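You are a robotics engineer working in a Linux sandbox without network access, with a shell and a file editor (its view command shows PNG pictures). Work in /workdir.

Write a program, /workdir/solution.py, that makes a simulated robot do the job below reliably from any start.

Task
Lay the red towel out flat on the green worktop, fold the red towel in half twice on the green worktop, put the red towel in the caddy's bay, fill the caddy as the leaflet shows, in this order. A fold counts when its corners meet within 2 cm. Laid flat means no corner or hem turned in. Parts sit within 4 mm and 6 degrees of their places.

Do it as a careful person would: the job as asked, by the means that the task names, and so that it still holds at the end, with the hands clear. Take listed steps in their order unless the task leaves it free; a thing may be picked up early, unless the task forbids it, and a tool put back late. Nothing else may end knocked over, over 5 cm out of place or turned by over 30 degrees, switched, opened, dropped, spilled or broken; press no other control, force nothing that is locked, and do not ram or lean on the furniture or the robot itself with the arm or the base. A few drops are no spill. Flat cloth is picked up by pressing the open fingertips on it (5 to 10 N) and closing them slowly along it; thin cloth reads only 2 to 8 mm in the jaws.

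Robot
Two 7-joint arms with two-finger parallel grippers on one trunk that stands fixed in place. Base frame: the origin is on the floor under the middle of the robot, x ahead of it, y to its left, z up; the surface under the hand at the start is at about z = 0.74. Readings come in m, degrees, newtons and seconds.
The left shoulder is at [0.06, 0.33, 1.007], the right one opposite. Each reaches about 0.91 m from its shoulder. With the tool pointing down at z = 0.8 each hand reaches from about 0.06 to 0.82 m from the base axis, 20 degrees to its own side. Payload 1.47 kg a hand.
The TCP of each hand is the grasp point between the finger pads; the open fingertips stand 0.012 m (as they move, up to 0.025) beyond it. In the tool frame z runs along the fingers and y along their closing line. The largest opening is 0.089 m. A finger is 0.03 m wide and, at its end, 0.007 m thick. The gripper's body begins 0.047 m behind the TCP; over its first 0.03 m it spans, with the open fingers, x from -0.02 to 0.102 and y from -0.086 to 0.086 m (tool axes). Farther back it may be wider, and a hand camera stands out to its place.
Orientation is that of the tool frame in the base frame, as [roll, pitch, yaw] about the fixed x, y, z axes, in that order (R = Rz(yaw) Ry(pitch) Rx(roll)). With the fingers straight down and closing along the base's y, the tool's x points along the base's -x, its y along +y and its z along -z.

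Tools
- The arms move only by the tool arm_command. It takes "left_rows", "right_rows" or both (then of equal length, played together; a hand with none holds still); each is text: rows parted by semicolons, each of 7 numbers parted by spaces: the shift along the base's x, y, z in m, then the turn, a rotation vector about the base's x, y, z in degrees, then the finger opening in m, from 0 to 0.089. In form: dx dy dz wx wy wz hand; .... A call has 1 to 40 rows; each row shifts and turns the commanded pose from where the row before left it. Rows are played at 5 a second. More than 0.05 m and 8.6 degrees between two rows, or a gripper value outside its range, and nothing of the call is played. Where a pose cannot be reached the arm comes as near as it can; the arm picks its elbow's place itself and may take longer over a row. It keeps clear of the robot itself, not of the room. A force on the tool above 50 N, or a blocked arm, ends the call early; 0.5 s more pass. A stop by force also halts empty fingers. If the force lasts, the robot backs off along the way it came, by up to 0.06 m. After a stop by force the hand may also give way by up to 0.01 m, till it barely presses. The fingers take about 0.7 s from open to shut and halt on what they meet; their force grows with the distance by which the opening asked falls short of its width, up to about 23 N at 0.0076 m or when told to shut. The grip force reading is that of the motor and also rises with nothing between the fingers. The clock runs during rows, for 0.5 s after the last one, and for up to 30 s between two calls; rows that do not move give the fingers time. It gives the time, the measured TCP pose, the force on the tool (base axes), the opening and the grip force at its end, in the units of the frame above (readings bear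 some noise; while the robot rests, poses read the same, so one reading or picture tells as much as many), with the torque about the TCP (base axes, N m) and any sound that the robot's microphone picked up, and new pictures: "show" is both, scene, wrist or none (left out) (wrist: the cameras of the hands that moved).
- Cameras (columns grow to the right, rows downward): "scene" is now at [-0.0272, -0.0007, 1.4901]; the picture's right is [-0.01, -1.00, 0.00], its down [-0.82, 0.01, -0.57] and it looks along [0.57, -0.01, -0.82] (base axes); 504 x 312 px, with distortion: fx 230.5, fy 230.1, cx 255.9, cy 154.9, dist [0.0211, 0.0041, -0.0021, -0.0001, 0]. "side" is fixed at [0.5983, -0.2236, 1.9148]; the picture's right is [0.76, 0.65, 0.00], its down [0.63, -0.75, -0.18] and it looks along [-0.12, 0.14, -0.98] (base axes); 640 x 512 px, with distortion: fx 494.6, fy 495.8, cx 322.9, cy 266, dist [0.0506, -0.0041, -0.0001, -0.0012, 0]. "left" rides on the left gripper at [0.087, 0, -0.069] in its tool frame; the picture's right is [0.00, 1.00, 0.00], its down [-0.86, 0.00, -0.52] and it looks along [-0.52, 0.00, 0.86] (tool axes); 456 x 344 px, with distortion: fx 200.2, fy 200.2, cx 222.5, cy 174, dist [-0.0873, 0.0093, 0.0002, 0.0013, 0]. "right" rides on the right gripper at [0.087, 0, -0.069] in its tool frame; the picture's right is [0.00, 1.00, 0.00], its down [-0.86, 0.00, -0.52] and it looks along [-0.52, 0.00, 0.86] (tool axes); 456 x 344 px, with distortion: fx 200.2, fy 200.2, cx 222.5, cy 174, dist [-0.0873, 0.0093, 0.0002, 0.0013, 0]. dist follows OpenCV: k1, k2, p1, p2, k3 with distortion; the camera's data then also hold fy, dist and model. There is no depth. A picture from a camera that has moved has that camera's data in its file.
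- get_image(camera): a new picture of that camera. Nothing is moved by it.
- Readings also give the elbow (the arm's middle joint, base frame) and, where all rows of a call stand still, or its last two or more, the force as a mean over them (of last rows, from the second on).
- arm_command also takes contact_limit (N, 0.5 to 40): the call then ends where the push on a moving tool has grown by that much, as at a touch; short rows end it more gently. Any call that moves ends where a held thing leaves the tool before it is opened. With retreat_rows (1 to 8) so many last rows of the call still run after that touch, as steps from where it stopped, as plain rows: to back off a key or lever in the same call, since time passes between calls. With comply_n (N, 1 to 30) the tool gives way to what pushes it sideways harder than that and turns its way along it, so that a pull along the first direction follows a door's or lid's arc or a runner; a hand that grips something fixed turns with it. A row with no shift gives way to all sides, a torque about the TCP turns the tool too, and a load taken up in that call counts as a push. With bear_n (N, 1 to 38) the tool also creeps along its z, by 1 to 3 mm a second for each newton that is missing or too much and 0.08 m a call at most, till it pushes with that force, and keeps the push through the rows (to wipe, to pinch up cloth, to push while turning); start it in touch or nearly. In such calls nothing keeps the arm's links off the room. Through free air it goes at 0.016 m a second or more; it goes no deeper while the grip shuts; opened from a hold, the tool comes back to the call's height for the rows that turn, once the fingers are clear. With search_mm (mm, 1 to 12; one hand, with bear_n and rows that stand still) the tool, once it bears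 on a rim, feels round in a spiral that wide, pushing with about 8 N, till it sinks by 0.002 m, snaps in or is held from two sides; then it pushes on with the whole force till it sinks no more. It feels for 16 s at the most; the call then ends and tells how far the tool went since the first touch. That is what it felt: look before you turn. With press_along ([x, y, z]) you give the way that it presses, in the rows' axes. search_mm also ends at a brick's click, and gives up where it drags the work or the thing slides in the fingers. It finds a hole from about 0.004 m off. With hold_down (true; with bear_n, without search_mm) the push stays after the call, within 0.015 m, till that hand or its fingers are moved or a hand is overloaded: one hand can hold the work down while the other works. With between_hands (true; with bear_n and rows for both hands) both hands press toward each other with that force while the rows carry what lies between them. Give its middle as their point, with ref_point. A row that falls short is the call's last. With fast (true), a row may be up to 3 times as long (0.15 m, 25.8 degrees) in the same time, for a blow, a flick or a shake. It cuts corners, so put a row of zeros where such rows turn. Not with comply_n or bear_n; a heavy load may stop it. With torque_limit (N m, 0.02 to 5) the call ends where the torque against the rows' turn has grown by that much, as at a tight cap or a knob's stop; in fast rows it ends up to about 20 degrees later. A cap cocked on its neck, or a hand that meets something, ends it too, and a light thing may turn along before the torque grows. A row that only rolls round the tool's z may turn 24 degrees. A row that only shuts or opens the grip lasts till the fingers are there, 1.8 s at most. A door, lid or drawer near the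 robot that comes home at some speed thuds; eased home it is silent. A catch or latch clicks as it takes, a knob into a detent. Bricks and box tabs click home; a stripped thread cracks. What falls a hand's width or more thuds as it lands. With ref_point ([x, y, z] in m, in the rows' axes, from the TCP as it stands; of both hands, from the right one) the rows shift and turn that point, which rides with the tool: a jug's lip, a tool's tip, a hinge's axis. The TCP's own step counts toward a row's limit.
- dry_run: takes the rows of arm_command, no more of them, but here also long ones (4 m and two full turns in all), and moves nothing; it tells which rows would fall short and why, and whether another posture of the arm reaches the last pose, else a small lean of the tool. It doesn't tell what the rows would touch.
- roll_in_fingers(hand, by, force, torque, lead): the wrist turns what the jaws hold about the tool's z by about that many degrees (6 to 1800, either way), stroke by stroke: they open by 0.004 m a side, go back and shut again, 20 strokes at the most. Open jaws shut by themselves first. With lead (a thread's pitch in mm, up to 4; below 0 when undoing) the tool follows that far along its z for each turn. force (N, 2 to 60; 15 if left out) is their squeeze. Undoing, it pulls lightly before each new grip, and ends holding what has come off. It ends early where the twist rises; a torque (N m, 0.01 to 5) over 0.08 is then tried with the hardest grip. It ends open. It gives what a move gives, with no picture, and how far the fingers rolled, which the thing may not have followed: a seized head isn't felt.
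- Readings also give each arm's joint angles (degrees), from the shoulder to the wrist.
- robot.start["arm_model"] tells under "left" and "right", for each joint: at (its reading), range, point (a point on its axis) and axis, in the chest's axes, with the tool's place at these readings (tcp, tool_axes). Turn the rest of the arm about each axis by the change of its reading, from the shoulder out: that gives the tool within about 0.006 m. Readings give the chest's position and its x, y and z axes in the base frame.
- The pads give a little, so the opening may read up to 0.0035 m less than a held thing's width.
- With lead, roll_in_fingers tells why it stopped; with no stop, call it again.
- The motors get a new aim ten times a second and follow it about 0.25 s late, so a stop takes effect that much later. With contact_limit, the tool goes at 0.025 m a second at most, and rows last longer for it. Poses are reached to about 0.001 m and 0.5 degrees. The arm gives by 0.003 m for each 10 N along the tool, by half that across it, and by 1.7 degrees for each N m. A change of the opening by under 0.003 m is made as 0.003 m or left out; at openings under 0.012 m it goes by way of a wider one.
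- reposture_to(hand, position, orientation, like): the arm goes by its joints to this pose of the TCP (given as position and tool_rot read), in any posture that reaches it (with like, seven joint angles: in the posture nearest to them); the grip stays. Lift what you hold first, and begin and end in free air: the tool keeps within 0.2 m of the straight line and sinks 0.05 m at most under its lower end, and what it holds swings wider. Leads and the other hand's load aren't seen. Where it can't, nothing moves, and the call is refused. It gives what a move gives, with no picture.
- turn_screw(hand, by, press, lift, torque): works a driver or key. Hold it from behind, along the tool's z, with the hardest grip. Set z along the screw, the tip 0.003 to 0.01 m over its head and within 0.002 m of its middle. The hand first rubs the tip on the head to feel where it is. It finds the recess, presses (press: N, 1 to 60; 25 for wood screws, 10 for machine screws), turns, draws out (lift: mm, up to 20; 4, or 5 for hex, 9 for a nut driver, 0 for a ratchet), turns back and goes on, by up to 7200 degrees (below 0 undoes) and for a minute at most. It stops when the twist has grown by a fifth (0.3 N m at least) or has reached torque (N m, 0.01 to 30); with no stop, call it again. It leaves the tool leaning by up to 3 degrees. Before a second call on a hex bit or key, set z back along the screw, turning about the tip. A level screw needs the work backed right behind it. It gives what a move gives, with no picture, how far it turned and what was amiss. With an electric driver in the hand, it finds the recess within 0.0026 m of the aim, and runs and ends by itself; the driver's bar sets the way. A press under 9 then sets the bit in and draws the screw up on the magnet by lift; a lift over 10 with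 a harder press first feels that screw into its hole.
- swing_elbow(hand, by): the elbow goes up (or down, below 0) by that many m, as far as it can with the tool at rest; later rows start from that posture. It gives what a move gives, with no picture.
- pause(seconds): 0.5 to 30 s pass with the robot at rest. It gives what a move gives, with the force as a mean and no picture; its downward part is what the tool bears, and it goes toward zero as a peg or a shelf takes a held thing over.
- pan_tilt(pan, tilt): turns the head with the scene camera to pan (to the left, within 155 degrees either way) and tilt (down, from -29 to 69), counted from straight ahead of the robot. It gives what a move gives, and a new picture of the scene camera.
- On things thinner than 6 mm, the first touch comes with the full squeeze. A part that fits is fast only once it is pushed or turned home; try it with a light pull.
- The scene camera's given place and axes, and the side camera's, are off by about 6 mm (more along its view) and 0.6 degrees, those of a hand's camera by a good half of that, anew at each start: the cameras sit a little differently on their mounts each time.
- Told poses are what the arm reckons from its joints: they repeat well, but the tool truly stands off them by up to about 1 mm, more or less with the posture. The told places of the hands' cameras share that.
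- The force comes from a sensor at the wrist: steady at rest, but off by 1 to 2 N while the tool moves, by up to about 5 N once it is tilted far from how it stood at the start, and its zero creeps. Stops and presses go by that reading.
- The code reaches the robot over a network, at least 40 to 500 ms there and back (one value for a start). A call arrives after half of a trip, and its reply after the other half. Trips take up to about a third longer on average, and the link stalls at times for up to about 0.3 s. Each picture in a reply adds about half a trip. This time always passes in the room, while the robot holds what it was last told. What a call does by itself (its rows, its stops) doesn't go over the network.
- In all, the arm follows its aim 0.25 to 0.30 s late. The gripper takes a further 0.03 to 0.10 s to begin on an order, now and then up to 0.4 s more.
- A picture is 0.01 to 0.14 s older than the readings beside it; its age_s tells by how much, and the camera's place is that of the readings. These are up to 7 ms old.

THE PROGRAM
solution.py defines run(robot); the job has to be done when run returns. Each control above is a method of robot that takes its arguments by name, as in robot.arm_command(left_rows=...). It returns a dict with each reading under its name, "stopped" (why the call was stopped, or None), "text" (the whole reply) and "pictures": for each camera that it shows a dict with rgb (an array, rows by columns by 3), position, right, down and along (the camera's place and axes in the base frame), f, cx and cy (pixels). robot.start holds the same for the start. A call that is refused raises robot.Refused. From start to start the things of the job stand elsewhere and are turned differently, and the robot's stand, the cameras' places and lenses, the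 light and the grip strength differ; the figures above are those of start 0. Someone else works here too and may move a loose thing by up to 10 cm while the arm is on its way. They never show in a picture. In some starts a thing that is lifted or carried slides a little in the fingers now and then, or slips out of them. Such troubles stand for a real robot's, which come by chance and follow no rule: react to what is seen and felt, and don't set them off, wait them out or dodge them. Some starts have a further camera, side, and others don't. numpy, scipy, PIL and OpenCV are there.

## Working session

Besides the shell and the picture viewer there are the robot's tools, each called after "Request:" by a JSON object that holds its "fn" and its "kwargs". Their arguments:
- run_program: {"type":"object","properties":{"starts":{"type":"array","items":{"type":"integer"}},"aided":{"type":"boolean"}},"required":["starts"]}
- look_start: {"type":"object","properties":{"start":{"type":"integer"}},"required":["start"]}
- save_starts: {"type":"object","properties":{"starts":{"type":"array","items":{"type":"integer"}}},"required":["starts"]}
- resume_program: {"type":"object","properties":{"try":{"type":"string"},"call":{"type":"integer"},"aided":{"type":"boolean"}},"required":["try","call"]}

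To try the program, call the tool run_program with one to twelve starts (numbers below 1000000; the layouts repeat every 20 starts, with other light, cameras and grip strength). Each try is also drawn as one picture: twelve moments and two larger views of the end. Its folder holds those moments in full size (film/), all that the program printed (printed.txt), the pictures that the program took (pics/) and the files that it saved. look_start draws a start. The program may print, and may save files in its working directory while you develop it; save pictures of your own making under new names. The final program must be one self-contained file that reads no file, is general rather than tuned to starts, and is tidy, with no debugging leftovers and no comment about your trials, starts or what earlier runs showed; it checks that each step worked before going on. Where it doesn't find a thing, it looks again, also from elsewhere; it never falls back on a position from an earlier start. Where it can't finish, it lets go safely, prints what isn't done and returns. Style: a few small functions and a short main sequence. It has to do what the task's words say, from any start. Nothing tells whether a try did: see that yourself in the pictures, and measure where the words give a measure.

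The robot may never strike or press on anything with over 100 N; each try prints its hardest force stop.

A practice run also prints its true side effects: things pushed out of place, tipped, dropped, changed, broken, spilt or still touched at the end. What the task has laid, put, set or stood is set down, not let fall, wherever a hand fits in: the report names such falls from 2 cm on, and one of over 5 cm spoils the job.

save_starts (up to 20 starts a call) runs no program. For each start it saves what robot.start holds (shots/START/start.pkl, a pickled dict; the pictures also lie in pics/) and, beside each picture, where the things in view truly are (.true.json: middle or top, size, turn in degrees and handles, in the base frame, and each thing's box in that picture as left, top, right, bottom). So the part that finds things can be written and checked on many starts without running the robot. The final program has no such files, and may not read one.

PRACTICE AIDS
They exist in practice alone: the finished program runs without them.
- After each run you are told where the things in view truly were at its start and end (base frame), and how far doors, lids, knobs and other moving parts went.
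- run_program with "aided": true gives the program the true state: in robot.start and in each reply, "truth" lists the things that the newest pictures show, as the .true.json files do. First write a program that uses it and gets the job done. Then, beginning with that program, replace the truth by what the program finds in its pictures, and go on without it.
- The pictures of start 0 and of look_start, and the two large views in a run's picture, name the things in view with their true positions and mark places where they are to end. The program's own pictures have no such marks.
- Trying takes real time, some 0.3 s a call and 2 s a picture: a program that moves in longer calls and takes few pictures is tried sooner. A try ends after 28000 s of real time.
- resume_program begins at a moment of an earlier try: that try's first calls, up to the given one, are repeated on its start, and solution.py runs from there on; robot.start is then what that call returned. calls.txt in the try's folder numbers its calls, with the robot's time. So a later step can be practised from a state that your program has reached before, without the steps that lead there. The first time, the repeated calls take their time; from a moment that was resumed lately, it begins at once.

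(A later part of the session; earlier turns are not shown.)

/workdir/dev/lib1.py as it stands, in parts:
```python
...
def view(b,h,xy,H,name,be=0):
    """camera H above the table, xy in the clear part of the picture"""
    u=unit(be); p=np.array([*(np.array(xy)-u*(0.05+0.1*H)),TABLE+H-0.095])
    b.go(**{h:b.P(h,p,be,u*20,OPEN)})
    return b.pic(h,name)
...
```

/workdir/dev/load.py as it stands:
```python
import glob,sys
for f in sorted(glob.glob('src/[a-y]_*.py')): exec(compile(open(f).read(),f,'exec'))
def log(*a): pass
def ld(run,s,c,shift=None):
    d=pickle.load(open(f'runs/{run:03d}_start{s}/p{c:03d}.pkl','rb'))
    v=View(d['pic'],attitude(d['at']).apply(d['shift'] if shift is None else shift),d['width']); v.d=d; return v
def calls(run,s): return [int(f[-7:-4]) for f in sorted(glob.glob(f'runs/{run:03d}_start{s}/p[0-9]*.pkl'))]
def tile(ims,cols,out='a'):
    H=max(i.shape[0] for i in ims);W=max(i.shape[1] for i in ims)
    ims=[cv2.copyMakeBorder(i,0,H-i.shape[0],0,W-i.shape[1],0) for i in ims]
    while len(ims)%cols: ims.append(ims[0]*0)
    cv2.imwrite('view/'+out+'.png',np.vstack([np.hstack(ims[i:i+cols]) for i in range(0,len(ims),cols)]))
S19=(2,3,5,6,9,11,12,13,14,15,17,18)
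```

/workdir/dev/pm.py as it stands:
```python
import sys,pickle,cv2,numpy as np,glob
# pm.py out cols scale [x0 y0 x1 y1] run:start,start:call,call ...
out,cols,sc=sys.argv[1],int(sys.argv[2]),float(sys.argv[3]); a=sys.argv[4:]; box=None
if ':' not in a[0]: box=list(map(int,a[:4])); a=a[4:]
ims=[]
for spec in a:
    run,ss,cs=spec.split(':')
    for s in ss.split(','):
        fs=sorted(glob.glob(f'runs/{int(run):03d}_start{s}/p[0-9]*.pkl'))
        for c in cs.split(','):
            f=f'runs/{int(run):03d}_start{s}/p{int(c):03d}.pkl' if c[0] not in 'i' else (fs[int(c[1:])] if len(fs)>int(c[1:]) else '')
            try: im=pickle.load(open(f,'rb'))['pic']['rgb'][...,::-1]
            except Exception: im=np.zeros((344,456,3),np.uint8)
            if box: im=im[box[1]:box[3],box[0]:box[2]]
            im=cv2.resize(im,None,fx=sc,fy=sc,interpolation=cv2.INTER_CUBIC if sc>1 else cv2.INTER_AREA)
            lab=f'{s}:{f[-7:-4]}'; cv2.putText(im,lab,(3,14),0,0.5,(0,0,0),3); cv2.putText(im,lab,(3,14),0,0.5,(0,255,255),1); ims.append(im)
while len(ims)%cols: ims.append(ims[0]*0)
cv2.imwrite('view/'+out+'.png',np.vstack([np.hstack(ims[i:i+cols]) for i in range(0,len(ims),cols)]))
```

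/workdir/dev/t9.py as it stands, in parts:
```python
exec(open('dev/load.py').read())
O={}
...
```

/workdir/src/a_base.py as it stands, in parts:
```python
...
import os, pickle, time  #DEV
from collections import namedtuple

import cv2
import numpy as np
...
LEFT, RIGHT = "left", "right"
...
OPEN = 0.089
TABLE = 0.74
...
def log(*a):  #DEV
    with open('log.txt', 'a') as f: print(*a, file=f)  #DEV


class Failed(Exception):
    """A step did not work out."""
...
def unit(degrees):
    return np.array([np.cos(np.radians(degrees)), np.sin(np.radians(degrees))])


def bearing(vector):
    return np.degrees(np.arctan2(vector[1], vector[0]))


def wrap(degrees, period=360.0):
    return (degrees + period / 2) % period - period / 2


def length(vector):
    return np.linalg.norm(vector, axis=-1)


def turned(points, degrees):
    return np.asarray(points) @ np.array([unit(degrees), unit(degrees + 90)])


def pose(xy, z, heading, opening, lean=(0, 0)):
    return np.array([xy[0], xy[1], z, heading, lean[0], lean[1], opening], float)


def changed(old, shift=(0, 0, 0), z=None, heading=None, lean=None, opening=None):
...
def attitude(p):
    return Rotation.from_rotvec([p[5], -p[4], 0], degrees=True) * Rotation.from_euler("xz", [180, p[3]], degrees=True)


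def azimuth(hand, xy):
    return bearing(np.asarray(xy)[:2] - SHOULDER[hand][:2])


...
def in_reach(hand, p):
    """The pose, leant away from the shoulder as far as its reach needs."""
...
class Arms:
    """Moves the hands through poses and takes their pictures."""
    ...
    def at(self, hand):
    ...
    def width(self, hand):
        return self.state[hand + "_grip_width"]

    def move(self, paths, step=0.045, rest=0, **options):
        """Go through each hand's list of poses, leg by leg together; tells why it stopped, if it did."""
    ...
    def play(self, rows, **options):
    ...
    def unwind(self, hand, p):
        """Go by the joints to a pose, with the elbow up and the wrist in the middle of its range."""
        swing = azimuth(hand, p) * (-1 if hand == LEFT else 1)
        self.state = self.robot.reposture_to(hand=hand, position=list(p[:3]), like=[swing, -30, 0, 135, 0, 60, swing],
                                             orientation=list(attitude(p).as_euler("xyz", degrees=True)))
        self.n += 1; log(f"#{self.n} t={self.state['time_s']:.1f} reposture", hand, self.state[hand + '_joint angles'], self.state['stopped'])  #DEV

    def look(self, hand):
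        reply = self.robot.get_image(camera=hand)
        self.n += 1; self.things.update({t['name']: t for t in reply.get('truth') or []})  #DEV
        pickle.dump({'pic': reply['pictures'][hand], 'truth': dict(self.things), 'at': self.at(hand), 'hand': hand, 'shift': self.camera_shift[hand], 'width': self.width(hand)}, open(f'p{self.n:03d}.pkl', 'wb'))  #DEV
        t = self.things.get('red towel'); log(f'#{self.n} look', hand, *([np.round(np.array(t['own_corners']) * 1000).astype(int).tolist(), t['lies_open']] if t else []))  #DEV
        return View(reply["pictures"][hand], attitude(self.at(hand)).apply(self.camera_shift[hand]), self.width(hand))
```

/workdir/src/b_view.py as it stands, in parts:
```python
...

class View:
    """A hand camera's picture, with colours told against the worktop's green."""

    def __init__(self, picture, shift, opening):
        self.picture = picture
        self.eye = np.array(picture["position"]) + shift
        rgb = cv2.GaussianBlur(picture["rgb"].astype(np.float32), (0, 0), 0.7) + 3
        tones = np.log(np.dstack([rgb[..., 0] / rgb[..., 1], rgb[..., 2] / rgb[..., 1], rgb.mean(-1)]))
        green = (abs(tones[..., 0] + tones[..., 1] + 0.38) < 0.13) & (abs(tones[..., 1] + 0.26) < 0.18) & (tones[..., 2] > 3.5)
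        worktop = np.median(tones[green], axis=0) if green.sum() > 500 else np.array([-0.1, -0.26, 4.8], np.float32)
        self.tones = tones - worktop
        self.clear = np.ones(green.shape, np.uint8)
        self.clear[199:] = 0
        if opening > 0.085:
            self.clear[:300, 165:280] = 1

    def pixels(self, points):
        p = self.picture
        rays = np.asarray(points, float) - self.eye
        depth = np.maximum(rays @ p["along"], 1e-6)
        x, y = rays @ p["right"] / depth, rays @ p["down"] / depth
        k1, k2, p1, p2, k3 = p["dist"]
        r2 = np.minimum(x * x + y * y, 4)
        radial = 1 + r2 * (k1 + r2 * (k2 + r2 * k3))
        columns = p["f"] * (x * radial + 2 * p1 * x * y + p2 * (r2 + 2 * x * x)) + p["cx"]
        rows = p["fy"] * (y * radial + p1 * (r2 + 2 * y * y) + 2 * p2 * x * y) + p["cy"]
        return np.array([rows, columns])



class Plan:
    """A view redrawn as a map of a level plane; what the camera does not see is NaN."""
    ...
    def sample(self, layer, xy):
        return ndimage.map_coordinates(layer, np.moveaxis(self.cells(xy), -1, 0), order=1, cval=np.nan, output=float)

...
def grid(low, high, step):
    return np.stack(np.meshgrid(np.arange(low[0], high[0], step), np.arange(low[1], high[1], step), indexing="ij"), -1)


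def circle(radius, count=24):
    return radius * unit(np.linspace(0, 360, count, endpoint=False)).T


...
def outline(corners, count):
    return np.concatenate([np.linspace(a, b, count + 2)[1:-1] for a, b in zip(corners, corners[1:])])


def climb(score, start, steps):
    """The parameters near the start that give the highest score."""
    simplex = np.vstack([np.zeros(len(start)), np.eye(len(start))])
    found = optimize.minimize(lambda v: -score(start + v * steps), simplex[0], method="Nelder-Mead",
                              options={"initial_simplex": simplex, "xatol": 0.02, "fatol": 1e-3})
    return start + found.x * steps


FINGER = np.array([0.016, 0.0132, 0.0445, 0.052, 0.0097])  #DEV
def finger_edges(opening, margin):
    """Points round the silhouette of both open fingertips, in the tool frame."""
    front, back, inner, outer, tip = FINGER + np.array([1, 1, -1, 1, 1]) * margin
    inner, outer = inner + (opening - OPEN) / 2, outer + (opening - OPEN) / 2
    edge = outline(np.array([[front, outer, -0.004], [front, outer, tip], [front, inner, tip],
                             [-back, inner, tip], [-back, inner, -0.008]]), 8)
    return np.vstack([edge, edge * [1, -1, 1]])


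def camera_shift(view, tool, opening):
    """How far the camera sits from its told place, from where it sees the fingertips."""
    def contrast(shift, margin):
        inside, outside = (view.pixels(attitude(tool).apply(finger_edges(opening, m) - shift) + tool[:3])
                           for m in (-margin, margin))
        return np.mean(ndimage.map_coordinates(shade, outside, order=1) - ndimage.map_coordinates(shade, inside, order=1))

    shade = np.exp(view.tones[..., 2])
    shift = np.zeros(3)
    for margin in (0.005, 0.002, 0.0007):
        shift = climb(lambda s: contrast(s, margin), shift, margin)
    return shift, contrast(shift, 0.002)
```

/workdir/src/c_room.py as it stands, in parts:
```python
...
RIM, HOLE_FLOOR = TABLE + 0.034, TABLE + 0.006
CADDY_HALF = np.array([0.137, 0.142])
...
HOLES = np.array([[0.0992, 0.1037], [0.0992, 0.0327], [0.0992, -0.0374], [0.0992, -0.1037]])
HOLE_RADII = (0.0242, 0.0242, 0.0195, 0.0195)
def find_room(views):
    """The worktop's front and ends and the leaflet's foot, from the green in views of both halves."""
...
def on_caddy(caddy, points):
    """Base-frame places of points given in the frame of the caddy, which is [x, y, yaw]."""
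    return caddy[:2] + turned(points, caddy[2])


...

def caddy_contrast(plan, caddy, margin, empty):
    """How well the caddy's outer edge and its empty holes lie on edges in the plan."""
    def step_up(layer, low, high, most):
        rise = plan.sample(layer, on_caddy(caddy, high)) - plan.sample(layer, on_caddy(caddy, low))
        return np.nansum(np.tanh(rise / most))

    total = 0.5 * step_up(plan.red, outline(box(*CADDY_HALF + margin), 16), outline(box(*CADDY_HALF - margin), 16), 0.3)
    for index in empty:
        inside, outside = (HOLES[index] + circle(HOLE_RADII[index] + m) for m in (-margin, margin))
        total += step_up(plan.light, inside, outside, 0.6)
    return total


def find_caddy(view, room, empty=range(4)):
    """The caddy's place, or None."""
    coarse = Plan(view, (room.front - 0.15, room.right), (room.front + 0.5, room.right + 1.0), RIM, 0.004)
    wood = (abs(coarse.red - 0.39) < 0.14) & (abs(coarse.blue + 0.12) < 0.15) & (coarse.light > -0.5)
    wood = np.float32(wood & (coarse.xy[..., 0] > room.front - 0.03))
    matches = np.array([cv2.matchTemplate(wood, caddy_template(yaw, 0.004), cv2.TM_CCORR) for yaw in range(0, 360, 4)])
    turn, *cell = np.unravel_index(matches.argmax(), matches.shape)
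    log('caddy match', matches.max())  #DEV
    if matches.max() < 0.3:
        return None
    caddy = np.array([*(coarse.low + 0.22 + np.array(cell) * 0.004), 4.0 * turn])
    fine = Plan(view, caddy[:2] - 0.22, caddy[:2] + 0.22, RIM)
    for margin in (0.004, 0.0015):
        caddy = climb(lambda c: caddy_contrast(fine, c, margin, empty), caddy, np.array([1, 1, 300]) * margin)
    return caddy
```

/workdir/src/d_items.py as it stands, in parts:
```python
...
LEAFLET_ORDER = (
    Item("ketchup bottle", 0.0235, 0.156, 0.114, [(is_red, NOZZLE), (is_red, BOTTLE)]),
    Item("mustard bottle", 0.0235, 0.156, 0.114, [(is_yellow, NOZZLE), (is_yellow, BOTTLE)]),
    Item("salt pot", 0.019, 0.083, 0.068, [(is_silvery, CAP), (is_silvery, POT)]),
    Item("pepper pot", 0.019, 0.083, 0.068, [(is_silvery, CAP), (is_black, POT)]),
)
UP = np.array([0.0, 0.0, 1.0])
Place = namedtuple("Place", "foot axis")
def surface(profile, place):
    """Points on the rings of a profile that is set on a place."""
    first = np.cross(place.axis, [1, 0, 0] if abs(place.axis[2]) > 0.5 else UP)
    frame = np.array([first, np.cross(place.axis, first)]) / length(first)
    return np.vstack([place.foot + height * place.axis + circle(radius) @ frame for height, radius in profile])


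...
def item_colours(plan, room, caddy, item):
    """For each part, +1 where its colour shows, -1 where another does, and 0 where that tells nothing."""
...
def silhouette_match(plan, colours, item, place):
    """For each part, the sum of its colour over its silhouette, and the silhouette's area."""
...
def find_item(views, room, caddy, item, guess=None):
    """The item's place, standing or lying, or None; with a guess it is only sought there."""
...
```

```bash
cd /workdir && python3 - <<'E'
s=open('src/b_view.py').read()
a=s.index('FINGER = ')
s=s[:a]+'''def finger_edges(opening, margin):
    """Points round the silhouette of both open fingertips, in the tool frame."""
    front, back, tip = 0.016 + margin, 0.0132 + margin, 0.0097 + margin
    inner, outer = opening / 2 - margin, opening / 2 + 0.0075 + margin
    edge = outline(np.array([[front, outer, -0.004], [front, outer, tip], [front, inner, tip],
                             [-back, inner, tip], [-back, inner, -0.008]]), 8)
    return np.vstack([edge, edge * [1, -1, 1]])


def camera_shift(view, opening):
    """How far the camera sits from its told place, from where it sees the fingertips, and how clearly it does."""
    def contrast(shift, margin):
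        inside, outside = (view.pixels(view.eye + (finger_edges(opening, m) - MOUNT - shift) @ view.tool_axes)
                           for m in (-margin, margin))
        return np.mean(ndimage.map_coordinates(shade, outside, order=1) - ndimage.map_coordinates(shade, inside, order=1))

    shade = np.exp(view.tones[..., 2])
    shift = np.zeros(3)
    for margin in (0.005, 0.002, 0.0007):
        shift = climb(lambda s: contrast(s, margin), shift, margin)
    return shift, contrast(shift, 0.002)
'''
s=s.replace('''class View:''','''MOUNT = np.array([0.0868, 0.0, -0.07])
CAMERA_AXES = np.array([[0, 1, 0], [-0.856, 0, -0.517], [-0.517, 0, 0.856]])


class View:''')
s=s.replace('''        self.eye = np.array(picture["position"]) + shift
''','''        self.tool_axes = CAMERA_AXES.T @ np.array([picture["right"], picture["down"], picture["along"]])
        self.eye = picture["position"] + shift @ self.tool_axes
''')
open('src/b_view.py','w').write(s)
s=open('src/a_base.py').read()
s=s.replace('attitude(self.at(hand)).apply(self.camera_shift[hand]), self.width(hand))','self.camera_shift[hand], self.width(hand))')
open('src/a_base.py','w').write(s)
s=open('dev/load.py').read()
s=s.replace("attitude(d['at']).apply(d['shift'] if shift is None else shift)","d['shift'] if shift is None else shift")
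open('dev/load.py','w').write(s)
E
cat > dev/t2.py <<'E'
exec(open('dev/load.py').read())
SH={(s,h):camera_shift(ld(19,s,c),ld(19,s,c).d['width'])[0] for s in S19 for h,c in((LEFT,9),(RIGHT,12))}
pickle.dump(SH,open('dev/sh19.pkl','wb')); print(np.mean(list(SH.values()),0)*1000)
C=[]
for s in S19:
    room=find_room([ld(19,s,3,SH[s,LEFT]),ld(19,s,5,SH[s,RIGHT])])
    for c in calls(19,s):
        v=ld(19,s,c,SH[s,RIGHT]); T=v.d['truth']
        for it in LEAFLET_ORDER[:2]:
            if c>16 and v.d['width']>.08 and abs(v.d['at'][2]-.95)<.01 and length(np.array(T[it.name]['centre'][:2])-v.d['at'][:2])<.01:
                c0=np.array(T[it.name]['centre'][:2]); p=Plan(v,c0-.16,c0+.16); C.append((p,item_colours(p,room,np.array([0,0,0]),it),it,c0))
def f(q):
    BOTTLE[:]=[(0.001,q[0]),(0.005,0.0235),(q[1],0.0235),(q[2],q[3])]
    return sum(silhouette_match(p,c,it,Place(np.append(c0,TABLE),UP))[:,0].sum() for p,c,it,c0 in C)/1e4
q=np.array([.022,.1,.126,.0175]); print(f(q)); q=climb(f,q,.002); print(q*1000,f(q))
E
python3 dev/t2.py
```

```text
[-0.266  0.696  0.148]
16.305614766249047
[ 15.464  98.478 131.947  17.043] 16.875984629499378
```

```bash
cd /workdir && sed -i 's/^BOTTLE = .*/BOTTLE = [(0.001, 0.018), (0.005, 0.0235), (0.099, 0.0235), (0.131, 0.0173)]/; s/^NOZZLE = .*/NOZZLE = [(0.131, 0.007), (0.156, 0.002)]/' src/d_items.py && cat > src/e_scene.py <<'E'


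# ---------------------------------------------------------------- keeping clear, looking about

def shell(low, high):
    """Points on the faces of a box, about 2 cm apart."""
    axes = [np.linspace(a, b, int((b - a) / 0.02) + 2) for a, b in zip(low, high)]
    points = np.stack(np.meshgrid(*axes), -1).reshape(-1, 3)
    return points[(np.isclose(points, low) | np.isclose(points, high)).any(1)]


HAND_BODY = np.vstack([shell((-0.02, -0.086, -0.077), (0.102, 0.086, -0.047)),
                       shell((-0.05, -0.06, -0.15), (0.115, 0.06, -0.077))])


def hand_points(p, load=None):
    half = max(p[6] / 2, load.radius if load else 0)
    finger = np.array([[x, half + y, z] for x in (-0.015, 0.015) for y, z in ((0.008, 0.015), (0.012, -0.015), (0.03, -0.045))])
    points = [HAND_BODY, finger, finger * [1, -1, 1]]
    if load:
        points.append(surface([(0, load.radius), (0.04, load.radius)], Place(load.grip * UP, -UP)))
    return attitude(p).apply(np.vstack(points)) + p[:3]


def clearance(scene, p, load=None, but=None):
    """The gap between the hand with its load and the walls, leaflet, caddy and condiments other than one."""
    room, points = scene.room, hand_points(p, load)
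    x, y, z = points.T
    leaflet = [0.94 * (room.leaflet_foot - x) + 0.34 * (z - TABLE), y - room.leaflet_left, room.right + 0.1 - y, z - TABLE - 0.27]
    caddy = [*(abs(turned(points[:, :2] - scene.caddy[:2], -scene.caddy[2])) - CADDY_HALF).T, z - RIM]
    gaps = [y - room.right, room.left - y, room.leaflet_foot + 0.2 - x, np.max(leaflet, axis=0), np.max(caddy, axis=0)]
    for item, place in scene.places:
        if item is not but:
            up = np.clip((points - place.foot) @ place.axis, 0, item.height - item.radius)
            gaps.append(length(points - place.foot - np.outer(up, place.axis)) - item.radius)
    return np.min(gaps)


def wrist_allows(hand, p):
    return abs(p[3] - azimuth(hand, p)) < 168


def viewpoint(hand, xy, height, heading=0.0):
    """The pose whose camera sees this place from above, at this height over the worktop."""
    way = unit(heading)
    return in_reach(hand, pose(xy - way * (0.05 + 0.1 * height), TABLE + height - 0.095, heading, OPEN, way * 20))


def travel(arms, hand, goal, over):
    """Go to a pose by way of a height."""
    start = arms.at(hand)
    return arms.move({hand: [in_reach(hand, changed(start, z=max(start[2], over))), in_reach(hand, changed(goal, z=max(goal[2], over))), goal]})


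def look_from(arms, hand, xy, height, heading=0.0, over=0.95):
    travel(arms, hand, viewpoint(hand, np.asarray(xy, float), height, heading), over)
    return arms.look(hand)


Scene = namedtuple("Scene", "room caddy places")
REST = {LEFT: pose((0.33, 0.3), 1.27, 0, OPEN, (20, 0)), RIGHT: pose((0.33, -0.33), 1.27, 0, OPEN, (20, 0))}


def get_ready(arms):
    """Bring both hands to rest above the worktop, cameras forward, and survey it."""
    arms.move({hand: [changed(arms.at(hand), z=1.1), changed(REST[hand], z=1.15, heading=arms.at(hand)[3], lean=(0, 0))] for hand in REST})
    for hand in REST:
        arms.unwind(hand, REST[hand])
    views = {hand: arms.look(hand) for hand in REST}
    room = find_room(views.values())
    return Scene(room, locate_caddy(arms, room, [views[RIGHT]]), [])


def locate_caddy(arms, room, views=(), empty=range(4)):
    spots = [(room.front + x, room.right + y) for x, y in ((0.17, 0.45), (0.22, 0.35), (0.2, 0.55))]
    for view in chain(views, (look_from(arms, RIGHT, spot, 0.42) for spot in spots)):
        caddy = find_caddy(view, room, empty)
        if caddy is not None:
            return caddy
    raise Failed("the caddy was not found")


def calibrate(arms, scene, hand):
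    """Find where the hand's camera sits, from its fingertips against the bare worktop."""
    for x, y in ((0.2, 0.0), (0.26, 0.05), (0.23, -0.03)):
        spot = (scene.room.front + x, free_from(scene) + 0.1 + y)
        travel(arms, hand, in_reach(hand, pose(spot, 0.86, 0, OPEN)), 1.05)
        shift, contrast = camera_shift(arms.look(hand), arms.width(hand))
        log('shift', hand, shift * 1000, contrast)  #DEV
        if contrast > 0.3 and length(shift) < 0.015:
            arms.camera_shift[hand] = shift
            break
    travel(arms, hand, REST[hand], 1.05)


def free_from(scene):
    """The y from which the worktop, to the left of the caddy and the leaflet, is free for the towel."""
    return max(on_caddy(scene.caddy, box(*CADDY_HALF))[:, 1].max() + 0.04, scene.room.leaflet_left + 0.08)
E
cat > src/h_fill.py <<'E'


# ---------------------------------------------------------------- filling the caddy

OVER_ITEMS = 0.95


def survey_items(arms, room, index):
    """The caddy and the condiments, looking on from further places until the one that is due is found."""
    spots = [(0.17, 0.45, 0), (0.2, 0.2, 0), (0.2, 0.33, 90), (0.12, 0.3, 0), (0.22, 0.7, 0)]
    views = []
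    for x, y, heading in spots:
        views.append(look_from(arms, RIGHT, (room.front + x, room.right + y), 0.44, heading))
        if len(views) < 2:
            continue
        caddy = locate_caddy(arms, room, views, range(index, 4))
        done = [(item, Place(np.append(hole, HOLE_FLOOR), UP)) for item, hole in zip(LEAFLET_ORDER[:index], on_caddy(caddy, HOLES))]
        loose = [(item, find_item(views[-2:], room, caddy, item)) for item in LEAFLET_ORDER[index:]]
        if loose[0][1]:
            return Scene(room, caddy, done + [pair for pair in loose if pair[1]])
    raise Failed(f"the {LEAFLET_ORDER[index].name} was not found")


def best_grip(scene, item, xy, z, liked):
    """The pose for the fingers round a standing item whose heading leaves the hand the most room."""
    poses = [pose(xy, z + item.grip, heading, 2 * item.radius + 0.022) for heading in range(-180, 190, 10)]
    return max((p for p in poses if wrist_allows(RIGHT, p)),
               key=lambda p: min(clearance(scene, p, but=item), 0.03) - 3e-5 * abs(p[3] - liked))


def aim_at_hole(arms, scene, index, seat):
    """The seating pose, corrected by a close look at the hole, or None if the hole is not there."""
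    travel(arms, RIGHT, changed(seat, z=OVER_ITEMS, opening=OPEN), OVER_ITEMS)
    plan = Plan(arms.look(RIGHT), seat[:2] - 0.06, seat[:2] + 0.06, RIM, 0.0005)
    hole = seat[:2]
    for margin in (0.005, 0.0012):
        hole = climb(lambda xy: hole_contrast(plan, xy, index, margin), hole, margin)
    log('hole', hole, hole - seat[:2], hole_contrast(plan, hole, index, 0.002))  #DEV
    return changed(seat, hole - seat[:2]) if hole_contrast(plan, hole, index, 0.002) > 7 else None


def pick_up(arms, scene, item, grip):
    """Look once more from right above, then take hold; tells whether the item is held."""
    travel(arms, RIGHT, changed(grip, z=grip[2] + 0.1 + 0.156 - item.height, opening=OPEN), OVER_ITEMS)
    place = find_item([arms.look(RIGHT)], scene.room, scene.caddy, item, grip[:2])
    if place is None or length(place.foot[:2] - grip[:2]) > 0.012:
        return False
    grip = changed(grip, place.foot[:2] - grip[:2])
    arms.move({RIGHT: [changed(grip, (0, 0, 0.06))]})
    return close_on(arms, item, grip)


def close_on(arms, item, grip):
    arms.move({RIGHT: [grip]}, step=0.01, contact_limit=6)
    if arms.at(RIGHT)[2] > grip[2] + 0.006:
        return False
    arms.move({RIGHT: [changed(arms.at(RIGHT), opening=0)]}, rest=1)
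    return holds(arms, item)


def holds(arms, item):
    return 1.4 * item.radius < arms.width(RIGHT) < 2 * item.radius + 0.004


def carrying_path(scene, item, start, goal):
    """The shortest way that keeps clear of the other things and over the worktop; a high one if no low one does."""
    def room_along(path):
        poses = np.vstack([np.linspace(a, b, 8) for a, b in zip([start] + path, path)])
        return min(min(clearance(scene, p, item, item), p[0] - scene.room.front - 0.025) for p in poses)

    middle = (start + goal) / 2
    detours = sorted(grid((-0.12, -0.12), (0.13, 0.13), 0.04).reshape(-1, 2), key=length)
    paths = [[changed(middle, d, heading=h), goal] for d in detours for h in (middle[3], goal[3], start[3])]
    least = min(0.008, room_along([start]), clearance(scene, goal, item, item)) - 0.001
    high = [changed(p, z=HOLE_FLOOR + 0.17 + item.grip) for p in (start, goal)] + [goal]
    return next((path for path in paths if room_along(path) > least), high)


def lower_into_hole(arms, item, seat):
    """Lower the held item till it rests, feeling for the hole if it meets the rim; tells whether it is in."""
    def inside():
        return holds(arms, item) and arms.at(RIGHT)[2] < seat[2] + 0.02

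    arms.move({RIGHT: [changed(seat, (0, 0, 0.034))]})
    arms.move({RIGHT: [changed(seat, (0, 0, -0.004))]}, step=0.008, contact_limit=4)
    if holds(arms, item) and not inside():
        arms.play({RIGHT: [[0] * 7] * 3}, bear_n=8, search_mm=5)
    if inside() and arms.at(RIGHT)[2] > seat[2] + 0.003:
        arms.move({RIGHT: [changed(arms.at(RIGHT), z=seat[2] - 0.002)]}, step=0.008, contact_limit=8)
    return inside()


def let_go(arms, item):
    here = changed(arms.at(RIGHT), opening=2 * item.radius + 0.022)
    arms.move({RIGHT: [here]}, rest=2)
    arms.move({RIGHT: [changed(here, -0.07 * attitude(here).apply(UP))]}, step=0.025)


def set_down(arms, item, p):
    """Put the held item on what lies under a pose."""
    if not arms.move({RIGHT: [changed(p, (0, 0, 0.025))]}, step=0.02):
        arms.move({RIGHT: [changed(p, (0, 0, -0.008))]}, step=0.008, contact_limit=3)
    let_go(arms, item)


def move_to_hole(arms, scene, index):
    """One go at taking a standing item to its hole; tells whether it was set in."""
    item, place = scene.places[index]
    seat = best_grip(scene, item, on_caddy(scene.caddy, HOLES[index]), HOLE_FLOOR, 110)
    seat = aim_at_hole(arms, scene, index, seat)
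    if seat is None or not pick_up(arms, scene, item, best_grip(scene, item, place.foot, place.foot[2], seat[3])):
        let_go(arms, item)
        return False
    taken, seat = arms.at(RIGHT), changed(seat, opening=0)
    start, goal = (changed(p, z=RIM + 0.012 + item.grip) for p in (taken, seat))
    path = carrying_path(scene, item, start, goal)
    log('path', np.array(path)[:, :4].round(3).tolist())  #DEV
    arms.move({RIGHT: [start] + path}, step=0.02)
    seated = holds(arms, item) and lower_into_hole(arms, item, seat)
    if seated or not holds(arms, item):
        let_go(arms, item)
    else:
        arms.move({RIGHT: path[::-1] + [start]}, step=0.02)
        set_down(arms, item, taken)
    return seated


def stand_up(arms, scene, index):
    """Take a lying item by its middle, tip it upright and set it on the free part of the worktop."""
    item, place = scene.places[index]
    way = place.axis[:2]
    heading = azimuth(RIGHT, place.foot) + np.clip(wrap(bearing(way) - azimuth(RIGHT, place.foot)), -168, 168)
    grips = [(pose(place.foot[:2] + way * (up + 0.008), place.foot[2] + 0.008, heading, 2 * item.radius + 0.02, -way * lean), up, lean)
             for lean in (28, 18) for up in item.height * np.array([0.5, 0.4, 0.6])]
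    grip, up, lean = max(grips, key=lambda g: min(clearance(scene, g[0], but=item), 0.015))
    log('stand_up', grip, clearance(scene, grip, but=item))  #DEV
    if clearance(scene, grip, but=item) < -0.01:
        raise Failed(f"the {item.name} lies where the hand does not fit")
    travel(arms, RIGHT, changed(grip, (0, 0, 0.05)), 1.0)
    if not close_on(arms, item, grip):
        return let_go(arms, item)
    spot = np.array([max(scene.room.front + 0.16, 0.44), free_from(scene) + 0.07])
    facing = azimuth(RIGHT, spot)
    upright = pose(spot, TABLE + up + 0.008, facing, 0, unit(facing) * (90 - lean))
    lifted = changed(grip, z=1.0, opening=0)
    over = pose(spot, 1.0, facing, 0, -unit(facing) * lean)
    arms.move({RIGHT: [lifted, changed(over, lean=(0, 0)), changed(over, z=0.88, lean=(0, 0)), changed(upright, z=0.88)]}, step=0.03)
    set_down(arms, item, upright) if holds(arms, item) else let_go(arms, item)


def is_seated(scene, index):
    item, place = scene.places[index]
    return place.axis[2] > 0.5 and length(place.foot[:2] - on_caddy(scene.caddy, HOLES[index])) < 0.006


def fill_hole(arms, room, index):
    for _ in range(8):
        scene = survey_items(arms, room, index)
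        item, place = scene.places[index]
        log('fill', item.name, place, arms.things.get(item.name, {}).get('centre'), scene.caddy)  #DEV
        if place.axis[2] < 0.5:
            stand_up(arms, scene, index)
        elif is_seated(scene, index) or move_to_hole(arms, scene, index):
            return
    raise Failed(f"the {item.name} did not go into its hole")
E
python3 - <<'E'
s=open('src/c_room.py').read()
a=s.index('def caddy_contrast'); b=s.index('def find_caddy')
s=s[:a]+'''def step_up(plan, layer, low, high, usual):
    """How much a layer rises from some points to others; one strong rise counts as 1."""
    return np.nansum(np.tanh((plan.sample(layer, high) - plan.sample(layer, low)) / usual))


def hole_contrast(plan, xy, index, margin):
    return step_up(plan, plan.light, xy + circle(HOLE_RADII[index] - margin), xy + circle(HOLE_RADII[index] + margin), 0.6)


def caddy_contrast(plan, caddy, margin, empty):
    """How well the caddy's outer edge and its empty holes lie on edges in the plan."""
    outside, inside = (on_caddy(caddy, outline(box(*CADDY_HALF + m), 16)) for m in (margin, -margin))
    holes = on_caddy(caddy, HOLES)
    return 0.5 * step_up(plan, plan.red, outside, inside, 0.3) + sum(hole_contrast(plan, holes[i], i, margin) for i in empty)


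'''+s[b:]
open('src/c_room.py','w').write(s)
s=open('src/a_base.py').read()
s=s.replace("from collections import namedtuple\n","from collections import namedtuple\nfrom itertools import chain\n")
open('src/a_base.py','w').write(s)
E
cat > dev/x2.py <<'E'

def run(robot):
    arms=Arms(robot)
    try:
        scene=get_ready(arms); log(scene)
        for h in REST: calibrate(arms,scene,h)
        c=np.array(arms.things['red towel']['centre'][:2])
        look_from(arms,LEFT,c+[0.015,0],0.38); look_from(arms,LEFT,c+[0.07,0],0.25); look_from(arms,LEFT,c+[-0.05,0],0.25)
        travel(arms,LEFT,REST[LEFT],1.0)
        for i in range(4): fill_hole(arms,scene.room,i)
        look_from(arms,RIGHT,scene.caddy[:2],0.44)
    except Failed as e: print(e)
E
cat > dev/mk.sh <<'E'
# mk.sh main.py : dev build;  mk.sh : final build
cd /workdir
if [ -n "$1" ]; then cat src/[a-y]_*.py $1 > solution.py; else cat src/[a-z]_*.py | grep -v '#DEV' > solution.py; fi
python3 -m py_compile solution.py && wc -l solution.py
E
sh dev/mk.sh dev/x2.py; python3 -m pyflakes solution.py 2>&1 | head
```

```text
740 solution.py
python3.13: No module named pyflakes
```

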